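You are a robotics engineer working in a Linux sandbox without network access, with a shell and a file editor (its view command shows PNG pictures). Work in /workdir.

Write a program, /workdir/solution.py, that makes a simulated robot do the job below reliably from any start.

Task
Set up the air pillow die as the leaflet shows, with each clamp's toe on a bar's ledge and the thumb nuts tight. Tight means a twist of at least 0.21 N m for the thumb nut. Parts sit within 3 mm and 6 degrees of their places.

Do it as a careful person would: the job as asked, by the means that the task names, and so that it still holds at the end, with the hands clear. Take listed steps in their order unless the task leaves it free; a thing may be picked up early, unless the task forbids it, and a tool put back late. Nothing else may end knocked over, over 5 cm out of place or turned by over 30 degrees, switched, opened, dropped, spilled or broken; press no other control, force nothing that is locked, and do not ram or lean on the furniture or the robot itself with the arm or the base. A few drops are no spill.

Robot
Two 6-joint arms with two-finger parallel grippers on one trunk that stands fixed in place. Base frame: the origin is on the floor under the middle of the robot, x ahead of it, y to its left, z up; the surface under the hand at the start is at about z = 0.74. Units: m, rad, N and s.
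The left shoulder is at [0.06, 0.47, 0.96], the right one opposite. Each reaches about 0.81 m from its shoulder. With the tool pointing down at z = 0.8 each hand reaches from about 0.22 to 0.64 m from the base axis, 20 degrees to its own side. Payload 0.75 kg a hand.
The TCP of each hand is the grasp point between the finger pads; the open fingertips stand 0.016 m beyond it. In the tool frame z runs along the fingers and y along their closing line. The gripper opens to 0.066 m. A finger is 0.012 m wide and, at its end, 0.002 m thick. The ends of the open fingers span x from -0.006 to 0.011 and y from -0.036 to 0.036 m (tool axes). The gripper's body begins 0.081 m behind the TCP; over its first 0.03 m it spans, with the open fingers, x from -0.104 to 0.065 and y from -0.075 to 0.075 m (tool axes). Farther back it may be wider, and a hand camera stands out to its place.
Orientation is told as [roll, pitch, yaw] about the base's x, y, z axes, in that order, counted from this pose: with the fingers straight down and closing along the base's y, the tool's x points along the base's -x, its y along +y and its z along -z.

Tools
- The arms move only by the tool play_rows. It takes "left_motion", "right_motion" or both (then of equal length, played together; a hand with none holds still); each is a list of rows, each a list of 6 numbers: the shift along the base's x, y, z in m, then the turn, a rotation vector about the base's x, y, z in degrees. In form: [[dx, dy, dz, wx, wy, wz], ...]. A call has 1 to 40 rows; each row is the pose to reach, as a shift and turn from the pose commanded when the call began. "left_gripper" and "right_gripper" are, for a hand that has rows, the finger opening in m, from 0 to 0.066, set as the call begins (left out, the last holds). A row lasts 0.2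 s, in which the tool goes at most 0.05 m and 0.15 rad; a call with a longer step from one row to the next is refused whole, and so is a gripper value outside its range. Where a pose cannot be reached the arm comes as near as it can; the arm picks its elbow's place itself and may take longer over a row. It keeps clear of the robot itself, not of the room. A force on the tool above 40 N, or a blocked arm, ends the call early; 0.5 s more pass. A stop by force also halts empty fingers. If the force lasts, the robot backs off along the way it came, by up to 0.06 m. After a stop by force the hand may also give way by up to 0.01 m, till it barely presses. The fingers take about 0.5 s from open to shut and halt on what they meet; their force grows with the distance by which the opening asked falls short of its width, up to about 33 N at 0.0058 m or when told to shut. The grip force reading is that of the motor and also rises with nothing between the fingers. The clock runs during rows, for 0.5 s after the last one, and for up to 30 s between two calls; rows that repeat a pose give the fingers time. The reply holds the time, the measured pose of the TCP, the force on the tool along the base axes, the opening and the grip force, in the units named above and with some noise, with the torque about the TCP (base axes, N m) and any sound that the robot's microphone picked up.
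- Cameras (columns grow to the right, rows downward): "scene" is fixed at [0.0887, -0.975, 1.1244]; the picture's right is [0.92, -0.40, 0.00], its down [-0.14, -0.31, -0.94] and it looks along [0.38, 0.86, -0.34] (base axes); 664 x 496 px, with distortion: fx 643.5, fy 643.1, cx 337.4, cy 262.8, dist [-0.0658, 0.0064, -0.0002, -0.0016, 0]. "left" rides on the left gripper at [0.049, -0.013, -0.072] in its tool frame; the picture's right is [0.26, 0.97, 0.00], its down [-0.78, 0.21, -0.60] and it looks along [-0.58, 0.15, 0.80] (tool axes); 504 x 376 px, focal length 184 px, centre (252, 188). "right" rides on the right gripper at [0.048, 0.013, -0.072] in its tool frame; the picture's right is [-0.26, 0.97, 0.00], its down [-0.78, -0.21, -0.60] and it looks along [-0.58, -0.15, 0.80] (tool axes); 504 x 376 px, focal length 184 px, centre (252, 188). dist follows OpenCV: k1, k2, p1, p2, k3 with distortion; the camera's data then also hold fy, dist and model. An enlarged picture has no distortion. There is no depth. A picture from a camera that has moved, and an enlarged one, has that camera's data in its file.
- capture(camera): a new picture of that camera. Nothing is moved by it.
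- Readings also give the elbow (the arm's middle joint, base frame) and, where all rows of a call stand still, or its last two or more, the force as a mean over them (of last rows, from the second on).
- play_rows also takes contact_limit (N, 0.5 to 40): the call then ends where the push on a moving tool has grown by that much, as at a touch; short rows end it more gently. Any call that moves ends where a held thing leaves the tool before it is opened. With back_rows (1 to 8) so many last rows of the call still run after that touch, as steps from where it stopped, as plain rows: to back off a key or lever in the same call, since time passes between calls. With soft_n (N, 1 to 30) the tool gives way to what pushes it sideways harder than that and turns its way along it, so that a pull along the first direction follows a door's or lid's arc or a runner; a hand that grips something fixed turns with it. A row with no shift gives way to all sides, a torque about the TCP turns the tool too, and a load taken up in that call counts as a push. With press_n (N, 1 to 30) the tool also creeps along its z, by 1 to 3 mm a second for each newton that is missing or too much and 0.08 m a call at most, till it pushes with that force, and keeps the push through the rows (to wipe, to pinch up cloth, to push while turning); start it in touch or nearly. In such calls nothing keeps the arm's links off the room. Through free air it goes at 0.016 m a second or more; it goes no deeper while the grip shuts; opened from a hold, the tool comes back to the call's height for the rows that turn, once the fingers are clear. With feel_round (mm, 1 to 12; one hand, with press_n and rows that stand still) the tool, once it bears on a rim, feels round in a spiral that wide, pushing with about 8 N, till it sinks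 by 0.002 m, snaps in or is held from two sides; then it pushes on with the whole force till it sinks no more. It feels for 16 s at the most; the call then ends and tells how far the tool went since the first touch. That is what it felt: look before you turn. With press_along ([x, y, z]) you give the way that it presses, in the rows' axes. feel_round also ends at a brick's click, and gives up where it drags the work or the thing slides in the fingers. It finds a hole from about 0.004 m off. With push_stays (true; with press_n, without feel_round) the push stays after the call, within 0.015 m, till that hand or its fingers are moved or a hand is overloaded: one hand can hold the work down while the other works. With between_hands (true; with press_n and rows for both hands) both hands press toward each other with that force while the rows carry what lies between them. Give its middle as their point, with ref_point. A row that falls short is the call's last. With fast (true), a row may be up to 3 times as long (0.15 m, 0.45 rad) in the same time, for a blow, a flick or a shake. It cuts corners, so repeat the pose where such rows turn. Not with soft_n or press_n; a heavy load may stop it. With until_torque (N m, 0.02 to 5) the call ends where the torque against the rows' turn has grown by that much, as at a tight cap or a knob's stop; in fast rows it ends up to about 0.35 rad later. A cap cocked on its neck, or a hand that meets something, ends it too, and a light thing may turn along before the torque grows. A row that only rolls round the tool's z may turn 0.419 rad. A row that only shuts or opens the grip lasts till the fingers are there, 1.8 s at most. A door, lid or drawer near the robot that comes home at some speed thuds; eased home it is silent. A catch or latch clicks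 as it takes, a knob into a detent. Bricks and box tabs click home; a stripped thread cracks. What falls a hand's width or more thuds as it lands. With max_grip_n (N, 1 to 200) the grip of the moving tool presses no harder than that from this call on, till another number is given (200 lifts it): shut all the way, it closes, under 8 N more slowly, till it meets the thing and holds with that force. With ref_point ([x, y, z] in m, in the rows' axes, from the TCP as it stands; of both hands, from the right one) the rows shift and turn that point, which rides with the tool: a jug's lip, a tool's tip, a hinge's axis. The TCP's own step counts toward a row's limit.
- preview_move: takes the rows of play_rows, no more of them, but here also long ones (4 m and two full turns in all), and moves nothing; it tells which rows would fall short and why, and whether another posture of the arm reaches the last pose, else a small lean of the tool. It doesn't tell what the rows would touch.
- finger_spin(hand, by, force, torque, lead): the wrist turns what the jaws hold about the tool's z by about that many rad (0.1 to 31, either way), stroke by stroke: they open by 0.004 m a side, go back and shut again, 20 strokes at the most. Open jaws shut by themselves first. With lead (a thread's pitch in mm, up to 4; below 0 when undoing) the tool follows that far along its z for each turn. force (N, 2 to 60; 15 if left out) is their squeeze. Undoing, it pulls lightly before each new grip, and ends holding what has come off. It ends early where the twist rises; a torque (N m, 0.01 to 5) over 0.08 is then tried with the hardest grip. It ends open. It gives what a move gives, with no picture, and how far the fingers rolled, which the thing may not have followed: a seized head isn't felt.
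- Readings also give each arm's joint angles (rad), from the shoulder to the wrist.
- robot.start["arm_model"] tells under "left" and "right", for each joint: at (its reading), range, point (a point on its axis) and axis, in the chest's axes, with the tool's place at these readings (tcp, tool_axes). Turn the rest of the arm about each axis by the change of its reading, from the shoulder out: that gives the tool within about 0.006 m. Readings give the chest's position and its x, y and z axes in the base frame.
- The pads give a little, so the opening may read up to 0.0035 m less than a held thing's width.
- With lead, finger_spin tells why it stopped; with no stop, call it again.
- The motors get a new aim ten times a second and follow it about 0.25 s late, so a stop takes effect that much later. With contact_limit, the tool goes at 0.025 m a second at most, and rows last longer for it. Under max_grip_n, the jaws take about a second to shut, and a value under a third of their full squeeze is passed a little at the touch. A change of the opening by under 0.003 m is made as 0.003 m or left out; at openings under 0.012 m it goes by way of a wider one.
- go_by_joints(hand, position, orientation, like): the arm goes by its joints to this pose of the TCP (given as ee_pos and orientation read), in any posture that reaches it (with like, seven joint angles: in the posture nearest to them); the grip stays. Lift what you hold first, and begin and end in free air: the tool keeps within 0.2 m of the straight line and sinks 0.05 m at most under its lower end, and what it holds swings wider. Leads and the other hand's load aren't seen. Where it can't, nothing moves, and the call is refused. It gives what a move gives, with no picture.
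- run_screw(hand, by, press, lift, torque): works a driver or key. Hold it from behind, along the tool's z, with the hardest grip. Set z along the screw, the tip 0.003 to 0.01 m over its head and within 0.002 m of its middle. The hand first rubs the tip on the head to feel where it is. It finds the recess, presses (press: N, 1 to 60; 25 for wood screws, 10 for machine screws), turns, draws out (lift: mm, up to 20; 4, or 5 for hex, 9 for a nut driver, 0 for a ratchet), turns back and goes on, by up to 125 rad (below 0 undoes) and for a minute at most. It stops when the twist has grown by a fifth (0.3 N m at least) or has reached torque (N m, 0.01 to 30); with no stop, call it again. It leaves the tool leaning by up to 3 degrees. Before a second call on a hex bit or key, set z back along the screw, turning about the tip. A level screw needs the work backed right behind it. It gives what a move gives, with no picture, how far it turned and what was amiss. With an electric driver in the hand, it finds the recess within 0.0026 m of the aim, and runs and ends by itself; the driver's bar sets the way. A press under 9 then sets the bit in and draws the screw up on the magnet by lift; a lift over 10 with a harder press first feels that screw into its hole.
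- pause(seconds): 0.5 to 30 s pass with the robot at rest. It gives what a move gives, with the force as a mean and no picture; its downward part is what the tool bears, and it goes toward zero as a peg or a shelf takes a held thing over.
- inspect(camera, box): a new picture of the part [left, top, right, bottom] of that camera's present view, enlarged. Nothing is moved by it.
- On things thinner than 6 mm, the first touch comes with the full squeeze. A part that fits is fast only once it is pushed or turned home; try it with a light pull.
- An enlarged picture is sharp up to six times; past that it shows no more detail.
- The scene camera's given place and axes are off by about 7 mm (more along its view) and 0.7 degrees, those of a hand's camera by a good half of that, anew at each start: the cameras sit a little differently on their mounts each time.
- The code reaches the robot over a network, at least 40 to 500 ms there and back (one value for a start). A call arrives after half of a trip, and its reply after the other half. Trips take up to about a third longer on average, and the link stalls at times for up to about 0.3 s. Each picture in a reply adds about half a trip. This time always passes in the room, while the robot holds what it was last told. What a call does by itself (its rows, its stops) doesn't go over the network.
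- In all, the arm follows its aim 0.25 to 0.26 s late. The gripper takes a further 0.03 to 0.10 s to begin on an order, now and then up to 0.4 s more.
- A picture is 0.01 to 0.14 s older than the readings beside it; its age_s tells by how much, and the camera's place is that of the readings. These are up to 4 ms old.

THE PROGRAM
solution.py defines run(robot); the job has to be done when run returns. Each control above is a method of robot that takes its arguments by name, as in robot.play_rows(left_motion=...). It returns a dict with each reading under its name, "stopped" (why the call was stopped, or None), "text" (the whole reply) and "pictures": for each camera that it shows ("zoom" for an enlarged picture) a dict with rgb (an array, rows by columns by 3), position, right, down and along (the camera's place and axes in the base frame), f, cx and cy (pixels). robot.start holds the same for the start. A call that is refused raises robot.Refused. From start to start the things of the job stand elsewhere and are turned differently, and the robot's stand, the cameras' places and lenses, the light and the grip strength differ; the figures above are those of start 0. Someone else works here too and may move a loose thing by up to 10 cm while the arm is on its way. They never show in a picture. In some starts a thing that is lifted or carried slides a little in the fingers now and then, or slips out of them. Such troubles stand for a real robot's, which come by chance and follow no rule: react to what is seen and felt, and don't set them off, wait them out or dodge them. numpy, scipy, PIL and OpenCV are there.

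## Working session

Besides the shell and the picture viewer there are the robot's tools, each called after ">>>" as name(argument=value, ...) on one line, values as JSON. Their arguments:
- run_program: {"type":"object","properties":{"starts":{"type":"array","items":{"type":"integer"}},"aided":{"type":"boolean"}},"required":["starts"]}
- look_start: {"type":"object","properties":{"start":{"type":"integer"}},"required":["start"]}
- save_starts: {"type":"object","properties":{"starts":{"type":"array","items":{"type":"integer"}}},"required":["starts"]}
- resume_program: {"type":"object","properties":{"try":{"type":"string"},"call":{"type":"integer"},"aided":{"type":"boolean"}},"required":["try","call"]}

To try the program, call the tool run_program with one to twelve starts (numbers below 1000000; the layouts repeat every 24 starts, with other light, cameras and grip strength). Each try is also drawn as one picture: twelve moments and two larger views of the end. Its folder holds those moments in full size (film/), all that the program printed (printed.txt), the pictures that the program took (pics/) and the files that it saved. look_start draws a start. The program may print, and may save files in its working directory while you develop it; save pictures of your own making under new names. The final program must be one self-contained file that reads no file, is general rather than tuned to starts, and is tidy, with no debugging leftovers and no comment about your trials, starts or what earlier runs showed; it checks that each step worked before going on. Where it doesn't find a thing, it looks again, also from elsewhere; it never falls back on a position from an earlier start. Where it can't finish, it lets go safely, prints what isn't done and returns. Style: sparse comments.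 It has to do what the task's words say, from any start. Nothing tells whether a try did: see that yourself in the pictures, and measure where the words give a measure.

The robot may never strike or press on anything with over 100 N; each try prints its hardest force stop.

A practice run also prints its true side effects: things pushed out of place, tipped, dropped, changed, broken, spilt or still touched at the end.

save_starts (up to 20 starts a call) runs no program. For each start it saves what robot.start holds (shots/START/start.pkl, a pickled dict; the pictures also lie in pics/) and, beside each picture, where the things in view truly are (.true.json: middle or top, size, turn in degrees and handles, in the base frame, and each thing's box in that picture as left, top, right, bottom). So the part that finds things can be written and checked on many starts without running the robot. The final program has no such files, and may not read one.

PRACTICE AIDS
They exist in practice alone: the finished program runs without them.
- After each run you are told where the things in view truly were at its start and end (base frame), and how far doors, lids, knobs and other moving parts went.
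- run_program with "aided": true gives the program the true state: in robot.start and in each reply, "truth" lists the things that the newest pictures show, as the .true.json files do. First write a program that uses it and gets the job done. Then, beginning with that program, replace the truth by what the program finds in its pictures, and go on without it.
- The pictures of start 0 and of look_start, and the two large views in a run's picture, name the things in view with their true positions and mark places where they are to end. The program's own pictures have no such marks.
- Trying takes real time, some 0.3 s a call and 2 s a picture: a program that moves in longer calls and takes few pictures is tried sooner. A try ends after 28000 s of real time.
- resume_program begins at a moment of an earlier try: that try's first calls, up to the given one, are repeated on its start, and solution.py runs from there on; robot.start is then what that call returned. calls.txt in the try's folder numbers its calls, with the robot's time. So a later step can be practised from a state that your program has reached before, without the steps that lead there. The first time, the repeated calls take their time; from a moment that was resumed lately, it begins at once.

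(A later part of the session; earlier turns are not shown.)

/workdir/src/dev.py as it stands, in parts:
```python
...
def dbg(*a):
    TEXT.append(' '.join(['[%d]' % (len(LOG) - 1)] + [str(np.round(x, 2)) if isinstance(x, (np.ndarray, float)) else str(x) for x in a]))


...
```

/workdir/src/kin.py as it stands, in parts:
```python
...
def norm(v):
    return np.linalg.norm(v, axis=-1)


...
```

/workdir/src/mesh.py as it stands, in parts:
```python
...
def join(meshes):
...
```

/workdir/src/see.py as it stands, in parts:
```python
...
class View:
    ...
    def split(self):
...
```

```bash
cd /workdir; cat src/job.py src/dev.py; cat build.py
```

```text
LEAD = 0.00125 / (2 * PI)
TIGHT = 0.21
NAMES = {"ring": "valve ring", "spot": "spot electrodes", "corner": "corner electrodes", "long": "long bars",
         "short": "short bars", "clamp": "toe clamps", "nut": "thumb nuts"}
# Where to try a part next when it does not go in: beside its place, or for a bar between corners along it.
AROUND = [(0, 0)] * 2 + [(r * math.cos(a), r * math.sin(a)) for r in (0.0013, 0.0024) for a in np.arange(6) * 7 * PI / 6]
ALONG = [(0, y / 1000) for y in (0, 0, 0.7, -0.7, 1.4, -1.4, 2.2, -2.2)]


def sits(kind, where, seat):
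    off = apart(where, seat)
    return (norm(off[:2]) < 0.0025 and abs(off[2]) < 0.002 and norm(off[3:5]) < 0.07
            and (kind in ROUND or abs(off[5]) < 0.09))


class Job(Workplace):
    """Picking, seating and tightening, with a check after each."""

    def locate(self, arm, part):
        """Measure a loose part from near by; one that is not there is given up as lost."""
        if part in self.bench.parts:
            view = closeup(self.bench, arm, part.mesh, part.pose)
            fit = view.fit(part, part.pose, standing(part.kind))
            colour = view.coloured(part, fit.t)
            dbg("  seen", fit.score, fit.count, colour, apart(fit.t, part.pose) * 1000)  #DBG
            keep("fit", kind=part.kind, t=inv(view.cam) @ fit.t)  #DBG
            if fit.score > 0.4 and colour > 0.6:
                part.pose = fit.t
                return True
            self.bench.lose(part)
        return False

    def pick(self, move):
        arm, part, tool = move.arm, move.part, move.grasp.tool
        planned, twist = part.pose, inv(part.pose) @ move.source
        self.use(arm)
        self.travel(arm, arm.ik(self.hover(arm, move.source @ tool, 0.04), True), opening=0.066)
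        self.look(arm)
        if not self.locate(arm, part) or strides(planned, part.pose, 0.004, 0.08) > 1:
            return
        part.failures += 1
        miss = arm.settle(shift(z=0.008) @ part.pose @ twist @ tool, 0.0015, 0.003, 0.01, 3, opening=move.opening)
        if miss[2] < 0.005 and self.locate(arm, part):
            miss = arm.settle(part.pose @ twist @ tool, 0.001, 0.001, 0.003, 8)
            if miss[2] < 0.003:
                arm.jaws(0)
                dbg("  closed", arm.opening * 1000)  #DBG
                if -0.0025 < arm.opening - WIDTH[part.kind] < 0.0015:
                    off = apart(inv(part.pose @ twist) @ arm.pose, tool, PAD[:3, 3])
                    arm.held, arm.grasp = part, nudge(tool, off * [1, 0, 1, 0, 1, 0], PAD[:3, 3])
                    arm.load = MASS[part.kind]
                    part.failures -= 1
                    self.bench.parts.remove(part)
                else:
                    arm.jaws(min(max(move.opening, arm.opening + 0.008), 0.066))
        self.rise(arm)

    def regard(self, arm):
        """Measure how the part lies in the fingers; tells whether that is clear."""
        part, tool = arm.held, arm.pose
        where, pad = tool @ inv(arm.grasp), (tool @ PAD)[:3, 3]
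        view = closeup(self.bench, arm, part.mesh, where)
        axes = np.array([np.cross(tool[:3, 1], where[:3, 2]), tool[:3, 1], where[:3, 2]]).T
        lever = np.cross(axes.T, apply(where, part.mesh.centre) - pad).T
        jac = np.block([[axes, lever], [np.zeros((3, 3)), axes]])
        firm, loose = (jac @ np.diag(np.square(s)) @ jac.T for s in ([0.002, 0.0006, 0.0004, 0.015, 0.04, 0.04],
                                                                     [0.008, 0.0006, 0.006, 0.02, 0.3, 0.15]))
        best, other = view.fit(part, where, firm, 0.003), view.fit(part, where, loose, 0.006)
        if max(best.score, other.score) < 0.62:
            frame = pose(axes, pad)
            starts = [frame @ shift(x, 0, z) @ ry(a) @ inv(frame) @ where
                      for x in (0, -0.006, 0.006) for z in (0, -0.005) for a in (0, -0.25, 0.25)]
            other = max([other] + [view.fit(part, t, loose) for t in starts], key=lambda f: f.score)
        dbg("  inhand", best.score, other.score, best.count, apart(best.t, where) * 1000, apart(other.t, where) * 1000, arm.opening * 1000)  #DBG
        if other.score > best.score + 0.06:
            best = other
        keep("fit", kind=part.kind, t=inv(view.cam) @ best.t)  #DBG
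        if best.score > 0.42:
            arm.grasp = inv(best.t) @ tool
        return best.score > 0.42

    def let_go(self, arm, room):
        part, arm.held, arm.load = arm.held, None, 0.0
        part.pose = arm.pose @ inv(arm.grasp)
        self.bench.parts.append(part)
        arm.jaws(min(WIDTH[part.kind] + room, 0.066))
        self.rise(arm, 0.03)
        return part

    def deliver(self, arm, seat, may_seat=True):
        """Bring the held part to its seat, or to a place from which it can be taken better."""
        part = arm.held
        self.rise(arm)
        may_seat &= self.regard(arm)
        grasp, move = arm.grasp, Plan(self.bench, self.arms, part, seat).from_hand(arm, may_seat)
        if move is None:
            move = Move(0, arm, part, part.pose, False)
        dbg(" PUT", move.seated, move.cost, apart(move.target, seat) * 1000 if move.seated else move.target[:3, 3] * 1000)  #DBG
        self.travel(arm, arm.ik(self.hover(arm, move.target @ arm.grasp), True))
        self.look(arm)
        self.regard(arm)
        if strides(grasp, arm.grasp, 0.003, 0.08) > 1:
            return
        if not move.seated:
            if clearance(self.bench.boxes()[2:], move.target, part_points(part)) > 0.002 or move.target is part.pose:
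                arm.settle(shift(z=0.006) @ move.target @ arm.grasp, 0.002, 0.003, tries=2)
                arm.follow(arm.line(shift(z=-0.0015) @ move.target @ arm.grasp, 0.003), False)
                self.let_go(arm, 0.012).pose = move.target
        elif self.insert(arm, move.target, seat):
            self.let_go(arm, 0.008 if part.kind == "nut" else 0.006)
            part.seat = seat
            sitting = self.confirm(part, seat)
            if not sitting:
                part.seat, part.failures = None, part.failures + 1
            if sitting is None:
                self.bench.lose(part)
        else:
            self.reseat_corner(part.kind, seat)
            part.failures += 1
            self.deliver(arm, seat, False)

    def gap(self, kind, seat):
        """The corners at the ends of a bar's seat, and by how much each stands back from the bar's end."""
        out = []
        for corner in (p for p in self.bench.parts if p.kind == "corner" and p.seat is not None and kind in BARS):
            ends = apply(inv(seat) @ corner.pose @ shift(-0.03) @ rz([PI / 4, -PI / 4]), [[0.025, 0, 0], [0.035, 0, 0]])
            out += [(end[0, 1], corner, np.abs(end[:, 1]).min() - MESH[kind].verts[:, 1].max())
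                    for end in ends if np.abs(end[:, 0]).max() < 0.012]
        return [item[1:] for item in sorted(out, key=lambda item: item[0])]

    def reseat_corner(self, kind, seat):
        if self.gap(kind, seat):
            min(self.gap(kind, seat), key=lambda item: item[1])[0].seat = None

    def insert(self, arm, target, seat):
        """Lower the held part past each edge that can stop it."""
        kind, gap = arm.held.kind, self.gap(arm.held.kind, seat)
        if len(gap) == 2:
            dbg("  gap", gap[0][1] * 1000, gap[1][1] * 1000)  #DBG
            target = target @ shift(y=(gap[1][1] - gap[0][1]) / 2)
        gates = [(ENTRY[kind] - target[2, 3] + seat[2, 3], ALONG if kind in BARS else AROUND)]
        for gate, offsets in gates + [(ENTRY["corner"], AROUND[:8])] * (kind in BARS):
            depth = max(gate - 0.011, -0.002)
            for k, offset in enumerate(offsets):
                aim = target @ shift(*offset)
                if k == 1:
                    arm.follow(arm.line(shift(z=gate + 0.004) @ aim @ arm.grasp, 0.004))
                    self.look(arm)
                    self.regard(arm)
                goal = aim @ arm.grasp
                arm.settle(shift(z=gate + 0.004) @ goal, 0.0006, 0.0025, tries=8)
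                for press in (0, 0.003):
                    arm.follow(arm.line(shift(z=depth - press) @ goal, 0.003), False)
                    dbg("  down", k, gate * 1000, arm.miss(goal) * 1000)  #DBG
                    if arm.miss(goal)[2] < max(depth + 0.003, gate - 0.0045):
                        break
                if arm.miss(goal)[2] < max(gate - 0.0035, 0.002):
                    target = aim
                    break
            else:
                return False
        if kind == "nut":
            self.start_thread(arm, seat, target)
        elif kind == "corner":
            for _ in range(5):
                along = apart(arm.pose @ inv(arm.grasp), seat)[1]
                dbg("  along", along * 1000)  #DBG
                if abs(along) < 0.0004:
                    break
                arm.follow(arm.line(shift(z=0.001) @ seat @ arm.grasp, 0.003), False)
        elif depth > 0:
            arm.follow(arm.line(shift(z=-0.001) @ goal, 0.003), False)
        return True

    def find_near(self, arm, part, seat):
        """The pose of a part that was let go at its seat, or None."""
        kind, yaw = part.kind, 0.001 if part.kind in ROUND else 0.06
        arm.jaws(0.066)
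        self.look(arm)
        view = closeup(self.bench, arm, part.mesh, seat)
        home = seat @ shift(z=ENTRY[kind] * (kind == "nut"))
        best = view.fit(part, home, [0.0015, 0.0015, 0.002 if kind == "nut" else 0.0005, 0.015, 0.015, yaw], 0.003)
        starts = [home, part.pose, home @ shift(z=0.005)]
        if kind == "clamp":
            starts += [seat @ rz(a) for a in (-0.1, 0.1)]
            starts += [seat @ shift(z=0.003) @ rz(a) @ ry(-0.08) for a in np.radians([-30, -20, -10, 10, 20, 30])]
        other = max((view.fit(part, t, [0.002, 0.002, 0.003, 0.1, 0.1, 2 * yaw], 0.003) for t in starts), key=lambda f: f.score)
        dbg("  placed", best.score, other.score, best.count, apart(best.t, seat) * 1000, apart(other.t, seat) * 1000, view.coloured(part, best.t))  #DBG
        if other.score > best.score + (0.13 if kind in BRASS else 0.05):
            best = other
        keep("fit", kind=part.kind, t=inv(view.cam) @ best.t)  #DBG
        if best.score > 0.42 or kind in BRASS and best.score > 0.3 and view.coloured(part, best.t) > 0.7:
            return best.t

    def confirm(self, part, seat):
        """Look whether a part sits, and push a clamp straight; tells None if the part is not there."""
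        for attempt in range(7):
            where = self.find_near(self.active, part, seat)
            if where is None and self.inspect(seat[:3, 3], 0.16, attempt):
                where = self.find_near(self.active, part, seat)
            if where is None:
                return None
            part.pose, off = where, apart(where, seat)
            if part.kind == "nut":
                return norm(off[:2]) < 0.002 and norm(off[3:5]) < 0.07
            if part.kind == "corner" and abs(off[1]) > 0.001 + 0.0004 * part.failures:
                return False
            if sits(part.kind, where, seat) and (part.kind != "clamp" or abs(off[5]) < 0.05 + 0.007 * attempt):
                return True
            if part.kind != "clamp" or norm(off[:2]) > 0.003 or attempt == 6 or not self.straighten(part, seat, 0.0007 * attempt):
                return sits(part.kind, where, seat)

    def straighten(self, clamp, seat, extra):
        """Push a clamp's toe round, so that its heel drops between the fences."""
        side = -np.sign(apart(clamp.pose, seat)[5])
        (poses, own), boxes, out = pushes(seat, side), self.bench.boxes(clamp), seat[:3, 1] * side
        back = shift(*out * 0.014)
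        cost = np.array([own + np.maximum(*(rate(arm, boxes, t, 0, least=-0.001) for t in (poses, back @ poses))) for arm in self.arms])
        if np.isfinite(cost.min()):
            arm, goal = self.arms[cost.min(1).argmin()], poses[cost.min(0).argmin()]
            dbg("  straighten", arm.hand, cost.min(), apart(goal, seat @ DOWN) * 1000)  #DBG
            self.use(arm)
            self.travel(arm, arm.ik(self.hover(arm, back @ goal), True), opening=0.0)
            arm.settle(back @ goal, 0.001, 0.001)
            arm.follow(arm.line(shift(*-out * extra) @ goal, 0.002), False)
            dbg("  pushed", arm.miss(goal) * 1000)  #DBG
            arm.follow(arm.line(shift(z=0.002) @ back @ goal, 0.005))
            self.rise(arm, 0.03)
        return np.isfinite(cost.min())

    def orbit(self, arm, seat, tool, height, begin, end, lead=LEAD):
        """Lead the hand round a stud, rising or sinking with the thread."""
        angles = np.linspace(begin, end, int(abs(end - begin) / 0.13) + 2)[1:]
        heights = np.maximum(height + lead * (angles - begin), 0)
        arm.follow(list(arm.ik(seat @ shift(z=heights) @ rz(angles) @ tool)), lead == 0)
        return heights[-1]

    def start_thread(self, arm, seat, target):
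        height, begin = ENTRY["nut"] - 0.0015, heading(inv(seat) @ target)
        poses = seat @ shift(z=ENTRY["nut"] - 0.0005) @ rz(begin - CIRCLE) @ arm.grasp
        free = np.isfinite(rate(arm, self.bench.boxes(), poses, WIDTH["nut"] + 0.008, least=-0.001))
        free[1:] &= np.abs(np.diff(arm.ik(poses)[:, 5])) < 1
        self.orbit(arm, seat, arm.grasp, height, begin, begin - CIRCLE[max(np.append(free, False).argmin() - 3, 0)])

    def nut_height(self, arm, nut, guess):
        view = closeup(self.bench, arm, nut.mesh, nut.seat @ shift(z=guess))
        fit = max((view.fit(nut, nut.seat @ shift(z=z), [0.0004, 0.0004, 0.002, 0.01, 0.01, 0.001], 0.002)
                   for z in (guess, 0, 0.003, 0.006)), key=lambda f: f.score)
        keep("fit", kind="nut", t=inv(view.cam) @ fit.t)  #DBG
        dbg("  height", fit.score, fit.count, guess * 1000, apart(fit.t, nut.seat) * 1000)  #DBG
        height = max(apart(fit.t, nut.seat)[2], 0) if fit.score > 0.4 else guess
        nut.pose = nut.seat @ shift(z=height)
        return height

    def tighten(self, nut):
        """Run a nut down, see that its clamp is still straight, and turn on till the twist is felt."""
        seat, boxes = nut.seat, self.bench.boxes(nut)
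        _, arm, tool, begin, span = min(
            ((cost + g.cost, arm, g.tool, begin, span) for arm in self.arms
             for g, cost, begin, span in zip(TURNING, *sweeps(arm, boxes, seat, tools_of(TURNING), 0))), key=lambda way: way[0])
        dbg(" TURN", arm.hand, _, math.degrees(math.acos(-tool[2, 2])), tool[2, 3] * 1000, math.degrees(begin), math.degrees(span), arm.ik(seat @ rz(begin) @ tool)[2], arm.reply["time_s"])  #DBG
        if span == 0:
            return
        height, wide, end = apart(nut.pose, seat)[2], WIDTH["nut"] + 0.008, begin - span
        enough, floor = 0.25 / -tool[2, 2] ** 3, -1 if nut.low else 0.0012
        self.use(arm)
        self.travel(arm, arm.ik(self.hover(arm, seat @ shift(z=height) @ rz(begin) @ tool), True), opening=0.066)
        self.look(arm)
        height, turned, seen = self.nut_height(arm, nut, height), 0.0, 0.0
        while turned < 30 and nut.felt < enough and height > floor:
            if turned:
                self.orbit(arm, seat, tool, height + 0.003, end, begin, 0)
            arm.settle(seat @ shift(z=height + 0.0003) @ rz(begin) @ tool, 0.001, 0.0012, opening=wide)
            if turned > seen + (2.5 if height > 0.001 else 1):
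                seen, height = turned, self.nut_height(arm, nut, height)
            arm.jaws(0)
            dbg("  grip", arm.opening * 1000, arm.twist(), turned, arm.miss(seat @ shift(z=height) @ rz(begin) @ tool) * 1000)  #DBG
            if abs(arm.opening - WIDTH["nut"]) > 0.003:
                break
            angle = begin
            while angle > end + 0.01 and nut.felt < enough and height > floor:
                step = min(max((height - (0.0005 if nut.low else 0.0009)) / LEAD, 0.1), angle - end)
                height, angle, turned = self.orbit(arm, seat, tool, height, angle, angle - step), angle - step, turned + step
                nut.felt += max(arm.twist() - TIGHT, 0) * (height < 0.0007)
                dbg("   step", step, height * 1000, arm.twist(), arm.opening * 1000, arm.miss(seat @ shift(z=height) @ rz(angle) @ tool) * 1000)  #DBG
            arm.jaws(wide)
        arm.jaws(wide)
        self.rise(arm, 0.03)
        height = self.nut_height(arm, nut, height)
        nut.tight, nut.felt = nut.felt >= enough and height < 0.0008, 0.0
        if not nut.low and height < 0.002:
            clamp = min((p for p in self.bench.parts if p.kind == "clamp"), key=lambda p: norm(p.centre - nut.centre))
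            self.confirm(clamp, clamp.seat)
            nut.low = True

    def recover(self):
        arm = self.active
        if arm.dropped():
            self.bench.leads.append(arm.pose[:3, 3] * [1, 1, 0])
            arm.held, arm.load = None, 0.0
        if not arm.held:
            arm.jaws(min(arm.opening + 0.012, 0.066))
        self.rise(arm, 0.01)

    def advance(self, kind, seat):
        """Do the next thing that an open seat needs."""
        bench, holder = self.bench, next((a for a in self.arms if a.held), None)
        loose = [p for p in bench.parts if p.kind == kind and p.seat is None]
        if holder:
            self.deliver(holder, seat, holder.held.kind == kind)
        elif bench.seated(seat):
            self.tighten(bench.seated(seat))
        elif not loose:
            self.unseen[:] = True
            self.search(bench.leads[-1] if bench.leads else None)
        else:
            move = choose(bench, self.arms, [p for p in loose if norm(p.pose[:3, 3] - seat[:3, 3]) < 0.012] or loose, seat)
            dbg("MOVE", kind, move and (move.arm.hand, move.seated, round(move.cost, 1), round(math.degrees(move.grasp.tilt)), move.grasp.along, round(math.degrees(wrap(heading(move.source) - heading(move.part.pose))))), move and move.part.centre * 1000, seat[:3, 3] * 1000, self.active.reply["time_s"])  #DBG
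            if move:
                self.pick(move)

    def open_seats(self):
        return [(kind, seat) for kind in COUNT for seat in SEATS[kind]
                if not self.bench.seated(seat) or kind == "nut" and not self.bench.seated(seat).tight]

    def work(self):
        tries, upset = {}, False
        self.search()
        while self.open_seats():
            kind, seat = self.open_seats()[0]
            tries[id(seat)] = tries.get(id(seat), 0) + 1
            if tries[id(seat)] > 24:
                return
            try:
                if upset:
                    self.recover()
                upset = False
                self.advance(kind, seat)
            except Upset as why:
                dbg("UPSET", why)  #DBG
                upset = True

    def finish(self):
        for arm in self.arms:
            if arm.held:
                self.deliver(arm, SEATS[arm.held.kind][0], False)
        self.use(None)


def run(robot):
    job = Job(robot)
    if job.begin():
        job.work()
    job.finish()
    undone = dict.fromkeys(NAMES[kind] for kind, _ in job.open_seats())
    print("Not done: " + ", ".join(undone) + "." if undone else "The die is set up and its nuts are tight.")
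    dbg("END", job.arms[0].reply["time_s"], job.arms[1].reply["time_s"])  #DBG


import pickle as _pk, time as _time, traceback as _tb
LOG = []
CAP = 3600


class Logged:
    def __init__(self, robot):
        self._r, self.Refused = robot, robot.Refused
        self.start = robot.start
        LOG.append(('start', {}, self._slim(robot.start, True)))

    def _slim(self, r, keep=False):
        r = dict(r)
        if r.get('pictures') and not keep:
            r['pictures'] = {k: {**p, 'rgb': cv2.imencode('.png', p['rgb'], [16, 1])[1]} for k, p in r['pictures'].items()}
        return r

    def __getattr__(self, name):
        def call(**k):
            try:
                r = getattr(self._r, name)(**k)
            except self.Refused as e:
                LOG.append((name, k, str(e)))
                raise
            LOG.append((name, k, self._slim(r)))
            if r.get('time_s', 0) > CAP: raise TimeoutError
            return r
        return call


NOTES = []


TEXT = []


def dbg(*a):
    TEXT.append(' '.join(['[%d]' % (len(LOG) - 1)] + [str(np.round(x, 2)) if isinstance(x, (np.ndarray, float)) else str(x) for x in a]))


def keep(tag, **k):
    NOTES.append(dict(tag=tag, call=len(LOG) - 1, **{n: dict(vars(v)) if isinstance(v, Fit) else v for n, v in k.items()}))


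_run = run


def run(robot):
    np.set_printoptions(precision=2, suppress=True, linewidth=200)
    t0 = _time.time()
    try:
        _run(Logged(robot))
    except Exception:
        print(_tb.format_exc()[-900:]); dbg(_tb.format_exc())
    finally:
        print('calls', len(LOG), 'real', round(_time.time() - t0), 'cpu', round(_time.process_time()))
        if type(robot).__name__ != 'Replay':
            open('dbg.txt', 'w').write('\n'.join(TEXT) + '\n')
            _pk.dump(LOG, open('log.pkl', 'wb'))
            _pk.dump(NOTES, open('notes.pkl', 'wb'))
import sys,re
final='--final' in sys.argv
names=[a for a in sys.argv[1:] if not a.startswith('--')]
BASE=open('/workdir/src/ORDER').read().split()
text=''.join(open(f'/workdir/src/{n}.py').read() for n in BASE+names+([] if final else ['dev']))
if final: text=''.join(l for l in text.splitlines(True) if '#DBG' not in l)
open('/workdir/solution.py','w').write(text)
compile(text,'solution.py','exec'); print(len(text.splitlines()),'lines')
```

```bash
cd /workdir; cat tmp/ev.sh tmp/lib.py tmp/zs.py tmp/snap.py tmp/fake.py tmp/ed.py; cat src/kin.py; grep -n "UPSET" runs/025_*/dbg.txt | cut -c1-200
```

```text
#!/bin/bash
# ev.sh RUN FROM TO : events between calls
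awk -v a=$2 -v b=$3 '{c=substr($1,2)+0; if (c>=a && c<=b) print}' /workdir/runs/$1/dbg.txt | sed 's/np.float64//; s/stopped in row/row/; s/the force on the tool passed its limit at 40 N.*/40N/; s/; the commanded pose.*//; s/  */ /g' | cut -c1-${4:-170}
import pickle,cv2,sys,time,json,glob
sys.path.insert(0,'/workdir/tmp')
def keep(*a,**k): pass
def dbg(*a): print(*a)
for f in open('/workdir/src/ORDER').read().split(): exec(compile(open('/workdir/src/'+f+'.py').read(),f,'exec'))
from sheet import sheet
np.set_printoptions(precision=2,suppress=True,linewidth=200)
def draw(pic,items,scale=1,label=None,gamma=.75):
    im=cv2.resize((255*(pic.rgb[:,:,::-1]/255)**gamma).astype('u1'),None,fx=scale,fy=scale,interpolation=cv2.INTER_CUBIC)
    for k,(mesh,t) in enumerate(items):
        o=Outline(pic,mesh,t,[x for j,x in enumerate(items) if j!=k],gap=3/scale)
        if len(o.pts):
            for u,v in (o.image(pic,t)[0]+.5)*scale-.5:
                im[int(round(v)),int(round(u))]=[(0,0,255),(255,255,0),(255,0,255),(0,255,0)][k%4]
    if label is not None: cv2.putText(im,str(label),(5,20),0,.6,(0,255,255),2)
    return im
def load(run):
    d='/workdir/runs/'+run
    return pickle.load(open(d+'/log.pkl','rb')),pickle.load(open(d+'/notes.pkl','rb'))
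def shot(L,call):
    p=dict(list(L[call][2]['pictures'].values())[0]); 
    if p['rgb'].ndim<3: p['rgb']=cv2.imdecode(p['rgb'],1)
    return p
exec(open('/workdir/tmp/lib.py').read())
L,N=load(sys.argv[1]); cs=[int(c) for c in sys.argv[2:]] or [i for i,c in enumerate(L) if c[0]=='inspect']
ims=[]
for c in cs:
    items=[(MESH[n['kind']],n['t']) for n in N if n['call']==c and n['tag'] in('fit','inhand','placed')][-1:]
    ims.append(draw(Picture(shot(L,c)),items,1,c))
sheet(ims,'tmp/a.png',cols=4 if len(ims)<13 else 6,w=504 if len(ims)<13 else 336)
"""snap.py RUN CALL -> src/state.py : the program's state just after that call."""
import sys,io,pickle,zlib,base64,contextlib
sys.path.insert(0,'/workdir/tmp')
from fake import *
run,call=sys.argv[1],int(sys.argv[2])
made=[]
def hook(m):
    init=m.Workplace.__init__
    def wrapped(self,*a,**k): made.append(self); init(self,*a,**k)
    m.Workplace.__init__=wrapped
    if hasattr(m,'restore'):
        r0=m.restore
        def r1(robot): made.append(r0(robot)); return made[-1]
        m.restore=r1
with contextlib.redirect_stdout(io.StringIO()): m=replay(run,upto=call,hook=hook)
sys.modules['sol']=m
w=made[0]
for a in w.arms:
    if hasattr(a,'frame'):
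        for k in('rgb','tone','maps'): a.frame.__dict__.pop(k,None)
class P(pickle.Pickler):
    def persistent_id(self,o):
        if type(o).__name__=='Logged': return 'robot'
        if type(o).__name__=='Mesh':
            return next(k for k,v in m.MESH.items() if v is o)
b=io.BytesIO(); P(b).dump(w)
open('/workdir/src/state.py','w').write('''

def restore(robot):
    import pickle, zlib, base64, io
    class U(pickle.Unpickler):
        def persistent_load(self, i): return robot if i == 'robot' else MESH[i]
        def find_class(self, mod, name): return globals()[name] if mod == 'sol' else super().find_class(mod, name)
    w = U(io.BytesIO(zlib.decompress(base64.b85decode(%r)))).load()
    return w
''' % base64.b85encode(zlib.compress(b.getvalue())).decode())
print('state at',call,[(p.kind,p.seat is not None) for p in w.bench.parts], w.active and w.active.hand)
"""Replay a run's log against the current solution.py (as long as calls agree)."""
import sys,pickle,cv2,numpy as np,importlib.util
class Stop(BaseException): pass
class Replay:
    class Refused(Exception): pass
    def __init__(self,run,upto=10**9,strict=False):
        self.L=pickle.load(open(f'/workdir/runs/{run}/log.pkl','rb')); self.start=self.L[0][2]; self.i=0; self.upto=upto; self.strict=strict
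    def __getattr__(self,name):
        def call(**k):
            self.i+=1
            if self.i>=len(self.L) or self.i>self.upto: raise Stop('end')
            n,kk,r=self.L[self.i]
            if n!=name: raise Stop(f'diverged at {self.i}: {name} vs {n}')
            if isinstance(r,str): raise self.Refused(r)
            r=dict(r)
            if r.get('pictures'): r['pictures']={c:{**p,'rgb':cv2.imdecode(p['rgb'],1)} for c,p in r['pictures'].items()}
            return r
        return call
def replay(run,path=None,upto=10**9,hook=None):
    spec=importlib.util.spec_from_file_location('sol',path or f'/workdir/runs/{run}/solution.py'); m=importlib.util.module_from_spec(spec); spec.loader.exec_module(m)
    if hook: hook(m)
    try: m.run(Replay(run,upto))
    except Stop as e:
        print('stopped:',e); tb=e.__traceback__; fr=[]
        while tb: fr.append(tb.tb_frame); tb=tb.tb_next
        m.FRAMES={f.f_code.co_name:f.f_locals for f in fr}
    return m
if __name__=='__main__': replay(sys.argv[1],sys.argv[2] if len(sys.argv)>2 else None)
def sub(f,a,b,n=1):
    s=open(f'/workdir/src/{f}.py').read(); assert s.count(a)==n,(f,a,s.count(a)); open(f'/workdir/src/{f}.py','w').write(s.replace(a,b))
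def cut(f,a,b,new):
    s=open(f'/workdir/src/{f}.py').read(); assert s.count(a)==1,(a,s.count(a)); i=s.index(a); j=s.index(b,i+1) if b else len(s)
    open(f'/workdir/src/{f}.py','w').write(s[:i]+new+s[j:])
"""Sets up the air pillow die. Lengths are in metres; the world frame is the middle of the plate's top."""
import functools
import itertools
import math

import cv2
import numpy as np
from scipy.spatial.transform import Rotation

PI = math.pi
DOWN = np.diag([-1.0, 1.0, -1.0, 1.0])


def norm(v):
    return np.linalg.norm(v, axis=-1)


def shift(x=0.0, y=0.0, z=0.0):
    t = np.tile(np.eye(4), np.broadcast(x, y, z).shape + (1, 1))
    t[..., 0, 3], t[..., 1, 3], t[..., 2, 3] = x, y, z
    return t


def swivel(i, j, a):
    t = np.tile(np.eye(4), np.shape(a) + (1, 1))
    t[..., i, i] = t[..., j, j] = np.cos(a)
    t[..., j, i], t[..., i, j] = np.sin(a), -np.sin(a)
    return t


def rx(a):
    return swivel(1, 2, a)


def ry(a):
    return swivel(2, 0, a)


def rz(a):
    return swivel(0, 1, a)


def pose(axes, place):
    t = shift(*place)
    t[:3, :3] = Rotation.from_matrix(axes).as_matrix()
    return t


def inv(t):
    return np.linalg.inv(t)


def apply(t, pts):
    pts = np.asarray(pts, float)
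    if t.ndim == 2:
        return pts @ t[:3, :3].T + t[:3, 3]
    return pts @ t[..., :3, :3].swapaxes(-1, -2) + (t[..., None, :3, 3] if pts.ndim > 1 else t[..., :3, 3])


def spin(v):
    t = np.eye(4)
    t[:3, :3] = Rotation.from_rotvec(v).as_matrix()
    return t


def rotvec(t):
    return Rotation.from_matrix(t[..., :3, :3].reshape(-1, 3, 3)).as_rotvec().reshape(t.shape[:-2] + (3,))


def nudge(t, step, pivot=np.zeros(3)):
    """Shift and turn a pose along its own axes, about a point of its own."""
    return t @ shift(*(step[:3] + pivot)) @ spin(step[3:]) @ shift(*-pivot)


def apart(t, ref, pivot=np.zeros(3)):
    d = inv(ref) @ t
    return np.concatenate([(d[..., :3, :3] @ pivot[..., None])[..., 0] + d[..., :3, 3] - pivot, rotvec(d)], -1)


def heading(t):
    return np.arctan2(t[..., 1, 0], t[..., 0, 0])


def wrap(a):
    return (a + PI) % (2 * PI) - PI


class Chain:
    """Closed-form kinematics of one arm, with the joints of both arms counted the same way round."""

    def __init__(self, model, chest):
        pts = np.array(model["point"])
        side = np.sign(model["axis"][0][2])
        self.sign = np.array([side, 1, 1, side, 1, side])
        self.shoulder = pts[1] + chest
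        self.upper, self.fore, self.hand = norm(pts[3] - pts[1]), norm(pts[5] - pts[3]), norm(model["tcp"] - pts[5])
        arm = pts[3] - pts[1]
        self.bend = math.atan2(norm(arm[:2]), arm[2]) - model["at"][1]
        self.limits = np.sort(np.delete(np.array(model["range"]), 2, 0) * self.sign[:, None]).T

    def links(self, q):
        q = np.moveaxis(q, -1, 0)
        waist = shift(*self.shoulder) @ rz(q[0])
        elbow = waist @ ry(q[1] + self.bend) @ shift(z=self.upper) @ ry(q[2] - self.bend)
        wrist = elbow @ shift(z=self.fore) @ rz(q[3])
        return waist, elbow, wrist, wrist @ ry(q[4]) @ rz(q[5]) @ shift(z=self.hand)

    def fk(self, q):
        return self.links(q)[3]

    def ik(self, t, elbow=0.0):
        x, y, z = np.moveaxis(t[..., :3, 3] - self.hand * t[..., :3, 2] - self.shoulder, -1, 0)
        c = (x * x + y * y + z * z - self.upper ** 2 - self.fore ** 2) / (2 * self.upper * self.fore)
        e = np.arccos(np.clip(c, -1, math.cos(elbow)))
        a = np.arctan2(np.hypot(x, y), z) - np.arctan2(self.fore * np.sin(e), self.upper + self.fore * np.cos(e))
        m = ry(-a - e) @ rz(-np.arctan2(y, x)) @ t
        return np.stack([np.arctan2(y, x), a - self.bend, e + self.bend, np.arctan2(m[..., 1, 2], m[..., 0, 2]),
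                         np.arccos(np.clip(m[..., 2, 2], -1, 1)), np.arctan2(m[..., 2, 1], -m[..., 2, 0])], -1)

    def torques(self, q, load=0.0):
        """What gravity puts on each joint, from rough masses of the links."""
        waist, elbow, wrist, tool = (t[..., :3, :] for t in self.links(q))
        load = np.asarray(load)[..., None]
        hand = tool[..., 2] * (0.07 + load * self.hand)
        fore = hand + (1.3 + load) * (wrist[..., 3] - elbow[..., 3])
        upper = fore + (2.2 + load) * (elbow[..., 3] - waist[..., 3])
        pairs = ((waist[..., 2], upper), (waist[..., 1], upper), (elbow[..., 1], fore), (wrist[..., 2], hand),
                 (wrist[..., 1], hand), (tool[..., 2], hand))
        return np.stack([9.8 * (a[..., 1] * m[..., 0] - a[..., 0] * m[..., 1]) for a, m in pairs], -1)


def read_pose(reply, hand):
    a, b, c = reply[hand + "_orientation"]
    return shift(*reply[hand + "_ee_pos"]) @ rz(c) @ ry(b) @ rx(a) @ DOWN
runs/025_start26/dbg.txt:221:[421] UPSET stopped in row 6 (left hand): the force on the tool passed its limit at 40 N (the readings are from after the stop); the commanded pose is now the measured one
runs/025_start26/dbg.txt:288:[688] UPSET stopped in row 4 (left hand): the force on the tool passed its limit at 50 N (the readings are from after the stop); the commanded pose is now the measured one
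runs/025_start26/dbg.txt:292:[697] UPSET stopped in row 5 (left hand): the force on the tool passed its limit at 45 N (the readings are from after the stop); the commanded pose is now the measured one
runs/025_start26/dbg.txt:296:[706] UPSET stopped in row 4 (left hand): the force on the tool passed its limit at 48 N (the readings are from after the stop); the commanded pose is now the measured one
runs/025_start26/dbg.txt:300:[715] UPSET stopped in row 6 (left hand): the force on the tool passed its limit at 42 N (the readings are from after the stop); the commanded pose is now the measured one
runs/025_start26/dbg.txt:312:[736] UPSET stopped in row 25 (left hand): the force on the tool passed its limit at 50 N (the readings are from after the stop); the commanded pose is now the measured on
runs/025_start26/dbg.txt:314:[741] UPSET stopped in row 3 (left hand): the force on the tool passed its limit at 46 N (the readings are from after the stop); the commanded pose is now the measured one
runs/025_start26/dbg.txt:316:[746] UPSET stopped in row 3 (left hand): the force on the tool passed its limit at 40 N (the readings are from after the stop); the commanded pose is now the measured one
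runs/025_start26/dbg.txt:318:[751] UPSET stopped in row 3 (left hand): the force on the tool passed its limit at 51 N (the readings are from after the stop); the commanded pose is now the measured one
runs/025_start26/dbg.txt:320:[756] UPSET stopped in row 4 (left hand): the force on the tool passed its limit at 65 N (the readings are from after the stop); the commanded pose is now the measured one
runs/025_start26/dbg.txt:322:[761] UPSET stopped in row 7 (left hand): the force on the tool passed its limit at 40 N (the readings are from after the stop); the commanded pose is now the measured one
runs/025_start26/dbg.txt:324:[766] UPSET stopped in row 13 (left hand): the force on the tool passed its limit at 44 N (the readings are from after the stop); the commanded pose is now the measured on
runs/025_start26/dbg.txt:327:[774] UPSET stopped in row 4 (left hand): the force on the tool passed its limit at 54 N (the readings are from after the stop); the commanded pose is now the measured one
runs/025_start26/dbg.txt:332:[786] UPSET stopped in row 3 (left hand): the force on the tool passed its limit at 40 N (the readings are from after the stop); the commanded pose is now the measured one
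runs/025_start26/dbg.txt:335:[794] UPSET stopped in row 3 (left hand): the force on the tool passed its limit at 65 N (the readings are from after the stop); the commanded pose is now the measured one
runs/025_start26/dbg.txt:338:[802] UPSET stopped in row 4 (left hand): the force on the tool passed its limit at 70 N (the readings are from after the stop); the commanded pose is now the measured one
runs/025_start26/dbg.txt:341:[810] UPSET stopped in row 4 (left hand): the force on the tool passed its limit at 58 N (the readings are from after the stop); the commanded pose is now the measured one
runs/025_start26/dbg.txt:344:[818] UPSET stopped in row 4 (left hand): the force on the tool passed its limit at 60 N (the readings are from after the stop); the commanded pose is now the measured one
runs/025_start26/dbg.txt:348:[826] UPSET stopped in row 3 (left hand): the force on the tool passed its limit at 54 N (the readings are from after the stop); the commanded pose is now the measured one
runs/025_start26/dbg.txt:350:[830] UPSET stopped in row 4 (left hand): the force on the tool passed its limit at 45 N (the readings are from after the stop); the commanded pose is now the measured one
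runs/025_start26/dbg.txt:353:[838] UPSET stopped in row 4 (left hand): the force on the tool passed its limit at 60 N (the readings are from after the stop); the commanded pose is now the measured one
runs/025_start27/dbg.txt:287:[484] UPSET stopped in row 6 (left hand): the held thing left the tool; the commanded pose is now the measured one
runs/025_start27/dbg.txt:318:[552] UPSET stopped in row 9 (right hand): the force on the tool passed its limit at 40 N (the readings are from after the stop); the commanded pose is now the measured on
runs/025_start27/dbg.txt:803:[1408] UPSET stopped in row 9 (right hand): the held thing left the tool; the commanded pose is now the measured one
runs/025_start33/dbg.txt:182:[290] UPSET stopped in row 3 (left hand): the force on the tool passed its limit at 54 N (the readings are from after the stop); the commanded pose is now the measured one
runs/025_start33/dbg.txt:683:[1284] UPSET stopped in row 1 (left hand): the held thing left the tool; the commanded pose is now the measured one
runs/025_start33/dbg.txt:689:[1297] UPSET stopped in row 3 (left hand): the held thing left the tool; the commanded pose is now the measured one
runs/025_start33/dbg.txt:695:[1309] UPSET stopped in row 3 (left hand): the held thing left the tool; the commanded pose is now the measured one
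runs/025_start33/dbg.txt:701:[1320] UPSET stopped in row 3 (left hand): the held thing left the tool; the commanded pose is now the measured one
runs/025_start33/dbg.txt:707:[1339] UPSET stopped in row 3 (left hand): the held thing left the tool; the commanded pose is now the measured one
runs/025_start33/dbg.txt:713:[1349] UPSET stopped in row 3 (left hand): the held thing left the tool; the commanded pose is now the measured one
runs/025_start33/dbg.txt:720:[1362] UPSET stopped in row 3 (left hand): the held thing left the tool; the commanded pose is now the measured one
runs/025_start33/dbg.txt:727:[1375] UPSET stopped in row 3 (left hand): the held thing left the tool; the commanded pose is now the measured one
runs/025_start33/dbg.txt:734:[1386] UPSET stopped in row 3 (left hand): the held thing left the tool; the commanded pose is now the measured one
runs/025_start33/dbg.txt:741:[1402] UPSET stopped in row 3 (left hand): the held thing left the tool; the commanded pose is now the measured one
runs/025_start33/dbg.txt:746:[1413] UPSET stopped in row 4 (left hand): the held thing left the tool; the commanded pose is now the measured one
runs/025_start33/dbg.txt:761:[1436] UPSET stopped in row 3 (left hand): the held thing left the tool; the commanded pose is now the measured one
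runs/025_start33/dbg.txt:768:[1448] UPSET stopped in row 3 (left hand): the held thing left the tool; the commanded pose is now the measured one
runs/025_start33/dbg.txt:775:[1459] UPSET stopped in row 3 (left hand): the held thing left the tool; the commanded pose is now the measured one
runs/025_start33/dbg.txt:790:[1480] UPSET stopped in row 3 (left hand): the held thing left the tool; the commanded pose is now the measured one
runs/025_start37/dbg.txt:465:[1009] UPSET stopped in row 7 (left hand): the force on the tool passed its limit at 40 N (the readings are from after the stop); the commanded pose is now the measured on
runs/025_start38/dbg.txt:134:[205] UPSET stopped in row 3 (left hand): the held thing left the tool; the commanded pose is now the measured one
runs/025_start43/dbg.txt:304:[540] UPSET stopped in row 7 (right hand): the force on the tool passed its limit at 40 N (the readings are from after the stop); the commanded pose is now the measured on
runs/025_start43/dbg.txt:437:[809] UPSET stopped in row 4 (left hand): the force on the tool passed its limit at 40 N (the readings are from after the stop); the commanded pose is now the measured one
runs/025_start48/dbg.txt:157:[241] UPSET stopped in row 4 (right hand): the force on the tool passed its limit at 50 N (the readings are from after the stop); the commanded pose is now the measured on
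runs/025_start48/dbg.txt:222:[375] UPSET stopped in row 6 (right hand): the held thing left the tool; the commanded pose is now the measured one
```

```bash
cd /workdir; cat > tmp/slides.py <<'E'
import re,glob,sys,numpy as np
for d in sorted(glob.glob('/workdir/runs/%s_*'%sys.argv[1])):
    out=[];cur=None;n=0
    for l in open(d+'/dbg.txt'):
        c=int(l[1:l.index(']')]) if l.startswith('[') else 0
        if ' MOVE ' in l: cur=l.split()[2]
        if 'closed' in l: n+=1;first=True
        if 'inhand' in l:
            v=[float(x) for x in re.findall(r'-?\d+\.?\d*',l[l.index('inhand'):])]
            a,b=v[0],v[1]; t=np.array(v[9:15] if b>a+.06 else v[3:9])
            if np.linalg.norm(t[:3])>2.5 or np.linalg.norm(t[3:])>80 or max(a,b)<.45: out.append('%d:%s%s(%.2f %.0fmm %.0fmr)'%(c,cur,'1' if first else '',max(a,b),np.linalg.norm(t[:3]),np.linalg.norm(t[3:])))
            first=False
        if 'left the tool' in l and len([o for o in out if 'DROP' in o])<3: out.append('%d:DROP %s'%(c,cur))
    print(d[-11:],n,'carries',' '.join(out))
E
python tmp/slides.py 025; bash tmp/ev.sh 025_start38 185 215; echo; bash tmp/ev.sh 025_start48 355 380; echo;  bash tmp/ev.sh 025_start27 470 560; bash tmp/ev.sh 025_start27 1395 1440
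```

```text
025_start26 10 carries 460:long(0.66 4mm 24mr) 692:long(0.80 4mm 135mr) 710:long(0.84 3mm 125mr) 719:long(0.77 2mm 80mr) 724:long(0.68 10mm 145mr)
025_start27 30 carries 278:corner1(0.70 7mm 253mr) 484:DROP short 543:short(0.65 8mm 461mr) 555:short(0.84 5mm 481mr) 717:clamp(0.93 6mm 284mr) 795:clamp(0.81 6mm 35mr) 1408:DROP nut
025_start28 24 carries 237:corner1(0.65 0mm 88mr) 277:corner1(0.37 4mm 75mr) 281:corner(0.38 4mm 79mr)
025_start29 28 carries 248:corner1(0.25 2mm 34mr) 251:corner(0.25 2mm 42mr) 300:corner1(0.64 8mm 169mr) 422:long1(0.54 14mm 69mr) 674:clamp1(0.78 6mm 30mr)
025_start30 27 carries 255:corner1(0.64 4mm 62mr) 287:corner1(0.73 1mm 133mr) 978:nut1(0.78 3mm 14mr)
025_start33 26 carries 293:corner(0.60 6mm 126mr) 869:nut1(0.75 3mm 14mr) 1284:DROP nut 1297:DROP nut 1309:DROP nut
025_start37 21 carries 227:corner1(0.35 1mm 44mr) 230:corner(0.30 1mm 50mr) 955:long(0.58 3mm 7mr) 1032:corner1(0.70 3mm 105mr) 1481:long(0.62 4mm 11mr) 1548:corner1(0.43 2mm 56mr) 1552:corner(0.44 0mm 15mr) 1888:long(0.63 3mm 7mr) 1982:corner1(0.54 5mm 194mr)
025_start38 7 carries 153:corner1(0.66 0mm 80mr) 205:DROP corner
025_start41 23 carries 81:ring(0.79 4mm 25mr) 134:spot(0.92 3mm 13mr) 281:corner1(0.47 5mm 255mr) 343:long(0.71 3mm 82mr) 420:long(0.79 4mm 3mr)
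025_start43 24 carries 513:clamp1(0.75 12mm 308mr) 529:clamp(0.74 24mm 292mr) 543:clamp(0.85 2mm 151mr)
025_start46 25 carries 269:corner1(0.70 1mm 96mr) 487:corner1(0.75 1mm 91mr) 877:clamp1(0.67 3mm 9mr)
025_start48 11 carries 240:corner1(0.65 1mm 117mr) 244:corner(0.67 7mm 119mr) 375:DROP long
[186] settle 2 [-0.17 -0.49 -0.36 -1.15 1.23 -0.08]
[187] down 0 6.0 [-0.31 -0.24 0.24 -1.58 1.2 -3.21]
[187] along -0.44
[188] along 0.57
[189] along -0.07
[194] placed 0.75 0.75 278 [-0.42 -0.14 0.43 -1.04 -2.24 -0.23] [-0.44 -0.16 0.6 -0.53 -2.05 0.19] 0.8
[194] MOVE corner ('left', True, (1.6), 25, 0.007, 0) [ 73.51 220. -0.03] [-51.21 81.21 -6. ] 256.5
[198] seen 0.72 333 0.91 [ 0.69 0.17 0.07 5.25 -3.82 -2.26]
[199] settle 0 [ 0.62 0.41 1.36 -0.65 -2.5 2.9 ]
[200] seen 0.71 326 0.91 [-0.09 0.17 0.17 2.14 0.06 -4.48]
[201] settle 0 [-0.7 0.1 0.38 2.8 0.98 -2.47]
[202] closed 12.4
[204] inhand 0.77 0.77 252 [ 0.62 1.09 0.3 0.95 12.51 72.57] [ 0.62 1.07 0.34 1.37 13.05 73.14] 12.4
[204] PUT True 1.28 [0. 0. 0. 0. 0. 0.]
[205] UPSET row 3 (left hand): the held thing left the tool
[208] MOVE corner ('left', True, (1.7), -18, 0.007, 0) [ 13.35 430.05 0.51] [-51.21 81.21 -6. ] 275.6
[211] seen 0.81 351 0.85 [ 0.35 0.89 -0.06 0.18 -1.77 -3.8 ]
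[212] settle 0 [-0.47 0.66 -0.6 3.53 1.23 -0.52]
[213] seen 0.81 306 0.83 [ 0.02 0.03 -0.01 1.38 -1.21 -0.63]
[214] settle 0 [ 0.42 0.56 0.1 -0.21 -1.59 -0.32]
[215] closed 12.6

[356] inhand 0.88 0.88 268 [-0.07 0.04 0.11 -5.01 3.68 2.45] [-0.07 0.15 0.44 -4.92 5.24 2.51] 11.7
[358] settle 1 [ 0.37 -0.25 -1.87 -0.08 2.41 0.62]
[361] MOVE long ('right', True, (0.6), 18, 0.0, 0) [-172. 112. 0.] [-60. 0. -6.] 592.2
[365] seen 0.9 393 0.95 [ 0.4 -1.54 0.15 0.21 0.23 1.75]
[368] settle 2 [-0.14 0.36 0.55 2.56 2.48 1.66]
[369] seen 0.84 343 0.87 [-0.14 -0.07 -0.04 0.68 1.3 -0.62]
[371] settle 1 [-0.15 1. -0.11 7.41 2.11 2.59]
[372] closed 11.7
[374] inhand 0.77 0.78 227 [ 0.02 0.3 0.17 -9.69 4.56 -1.64] [ 0.04 0.31 0.55 -11.47 7.06 -1.24] 11.7
[374] PUT True 0.21 [0. 0. 0. 0. 0. 0.]
[375] UPSET row 6 (right hand): the held thing left the tool

[473] placed 0.86 0.85 316 [-0.29 -1.28 0.35 2.22 -2.27 2.03] [-0.29 -1.34 0.6 2.28 -1.66 2.15] 0.98
[473] MOVE short ('left', False, (2.9), 18, 0.0, 0) [107.25 319.26 -0.38] [ 0. -90. -6.] 746.5
[476] seen 0.83 306 0.96 [-0.04 -1.19 0.21 2.32 -1.25 3.08]
[479] settle 2 [ 0.33 2.3 -1.03 1.89 3.05 3.3 ]
[480] seen 0.74 278 0.9 [ 0.64 0.23 0.13 0.36 -2.39 1.19]
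[482] settle 1 [-0.67 -0.44 -0.36 -0.48 2.28 -1.64]
[483] closed 11.3
[484] UPSET row 6 (left hand): the held thing left the tool
[490] identify short [ 52.98 266.06 0.65] -60.27 1.67
[490] search left [106.14 319.94 0. ] 4 358 []
[490] MOVE short ('left', False, (2.7), -10, 0.0, 0) [ 52.98 266.06 0.65] [ 0. -90. -6.] 774.9
[493] seen 0.84 329 0.94 [-0.15 0.23 -0.42 -1.47 0.61 1.7 ]
[494] settle 0 [-0.66 -1.01 -2.02 2.96 4.47 -1.98]
[495] seen 0.82 335 0.93 [-0.01 -0.22 0.04 1.25 0.6 0.15]
[496] settle 0 [-0.76 -0.4 -0.75 2.14 4.4 2.65]
[497] closed 11.3
[499] inhand 0.78 0.76 243 [ 0.11 -0.44 -0.34 -8.65 -5.36 -2.86] [ 0.14 -0.61 -0.57 -13.84 -5.29 -3.68] 11.3
[499] PUT False 2.16 [-174.82 97.03 -16. ]
[502] inhand 0.76 0.81 243 [-0.02 -0.01 -1.25 -4.91 -1.02 3.1 ] [ 0.05 -0.05 -1.77 -5.1 -1.11 2.95] 11.3
[503] settle 0 [-0.94 0.28 -0.71 1.25 1.11 -1.85]
[506] MOVE short ('right', True, (0.7), 18, 0.0, 0) [-172. 96. 0.] [ 0. -90. -6.] 804.8
[510] seen 0.79 314 0.87 [ 0.76 -1.02 0.05 4.05 -2.65 -1.89]
[513] settle 2 [-0.61 1.22 0.69 0.44 1.02 -3.1 ]
[514] seen 0.77 302 0.83 [ 0.01 0.36 -0.29 2.62 -1.4 1.64]
[516] settle 1 [-0.89 0.36 0.5 -0.53 -0.34 5.21]
[517] closed 11.3
[519] inhand 0.71 0.7 206 [ 0.04 0.29 0.09 1.16 0.41 -0.25] [ 0.04 0.27 0.12 1.07 0.36 -0.3 ] 11.3
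[519] PUT True 0.24 [0. 0. 0. 0. 0. 0.]
[522] inhand 0.7 0.69 205 [-0.05 -0.14 0.12 0.27 0.24 -0.44] [-0.07 -0.15 0.18 0.52 0.46 -0.15] 11.3
[522] gap 0.67 0.69
[528] settle 5 [0.28 0.6 0.6 2.71 0.64 0.32]
[529] down 0 32.0 [ 1.63 0.73 30.72 4.47 -13.08 -2.42]
[530] down 0 32.0 [ 1.84 2.34 26.74 9.05 -9.92 0.09]
[538] settle 7 [ 1.69 1.48 6.43 4.37 -10.1 2.51]
[539] down 0 6.0 [ 2.57 2. 15.23 4.89 -18.95 1.51]
[540] down 0 6.0 [ 2.97 2.2 14.44 6.9 -20.87 3.11]
[543] inhand 0.24 0.65 209 [ 0.62 2.16 0.03 39.21 2.95 -52.38] [ 0.24 6.78 4.65 460.91 -6.69 -6.51] 11.3
[551] settle 7 [ 3.14 -0.02 7.64 13.97 -15.65 -4.61]
[552] UPSET row 9 (right hand): 40N
[555] inhand 0.31 0.84 253 [ -0.13 1.08 -0.16 86.2 33.79 -77.25] [ -0.23 4.08 2.04 480.14 18.98 -14.46] 11.7
[555] PUT False 1.86 [-171.48 -189.05 -16. ]
[558] inhand 0.82 0.88 221 [-0.05 0.53 -1.25 32.77 -8.25 11.86] [ 0.02 -0. -2.01 4.35 -7.25 8.37] 11.3
[560] settle 1 [ 0.24 -2.11 -2.17 0.01 5.95 5.12]
[1395] step 0.1 0.0 0.39 26.1 [-0.33 0.25 1.11 -3.95 0. 43.88]
[1396] step 0.1 0.0 0.41 26.5 [ 0.17 0.43 1.12 -2.2 -2.81 47.83]
[1400] height 0.69 199 0.0 [ 0.14 -0.33 -0.06 -1.17 -0.24 0.03]
[1400] MOVE nut ('right', True, (1.2), 25, 0.0, 6) [ 168.77 -374.17 -8.98] [ -0. -132. 10.] 2279.0
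[1403] seen 0.9 185 0.76 [ 0.05 0.26 -0.19 0.57 1.7 -0. ]
[1404] settle 0 [-0.78 1.02 0.85 1.23 -2.86 4.8 ]
[1405] seen 0.87 198 0.71 [ 0.03 0.03 0.74 0.24 0.04 -0.04]
[1406] settle 0 [-0.01 0.5 0.31 0.78 -0.9 -2.11]
[1407] closed 26.9
[1408] UPSET row 9 (right hand): the held thing left the tool
[1414] identify nut [ 167.82 -373.62 -8.96] -0.0 1.78
[1414] search right [ 166.11 -373.77 0. ] 12 348 []
[1414] MOVE nut ('right', True, (1.2), 25, 0.0, 6) [ 167.82 -373.62 -8.96] [ -0. -132. 10.] 2304.6
[1417] seen 0.9 184 0.78 [-0.21 -0.18 -0.07 -0.77 1.45 -0. ]
[1418] settle 0 [-0.96 -0.51 1.01 1.99 3.66 3.61]
[1419] seen 0.88 202 0.73 [-0.26 0.02 0.16 0.25 3.04 -0.01]
[1420] settle 0 [-0.26 -0.34 0.36 2.2 -2.33 2.56]
[1421] closed 26.9
[1423] inhand 0.95 0.95 146 [ 0.33 0.02 -0.11 2.27 -2.34 -3.8 ] [ 0.47 -0. -0.19 1.98 -3.85 -11.03] 26.9
[1423] PUT True 0.55 [ 0. 0. 5.2 -0. -0. -2687.81]
[1426] inhand 0.89 0.88 145 [-0.11 0.02 0.04 0.6 1.93 -3.16] [-0.08 0.02 0.03 0.63 1.58 -9.9 ] 26.9
[1434] settle 7 [-1.32 -0.8 -0.37 -3.01 8.35 -0.4 ]
[1435] down 0 0.5 [ 0.09 -0.13 1.65 0.01 -1.32 -3.17]
[1436] down 0 0.5 [ 0.29 -0.13 1.55 1.74 -0.34 -5.17]
```

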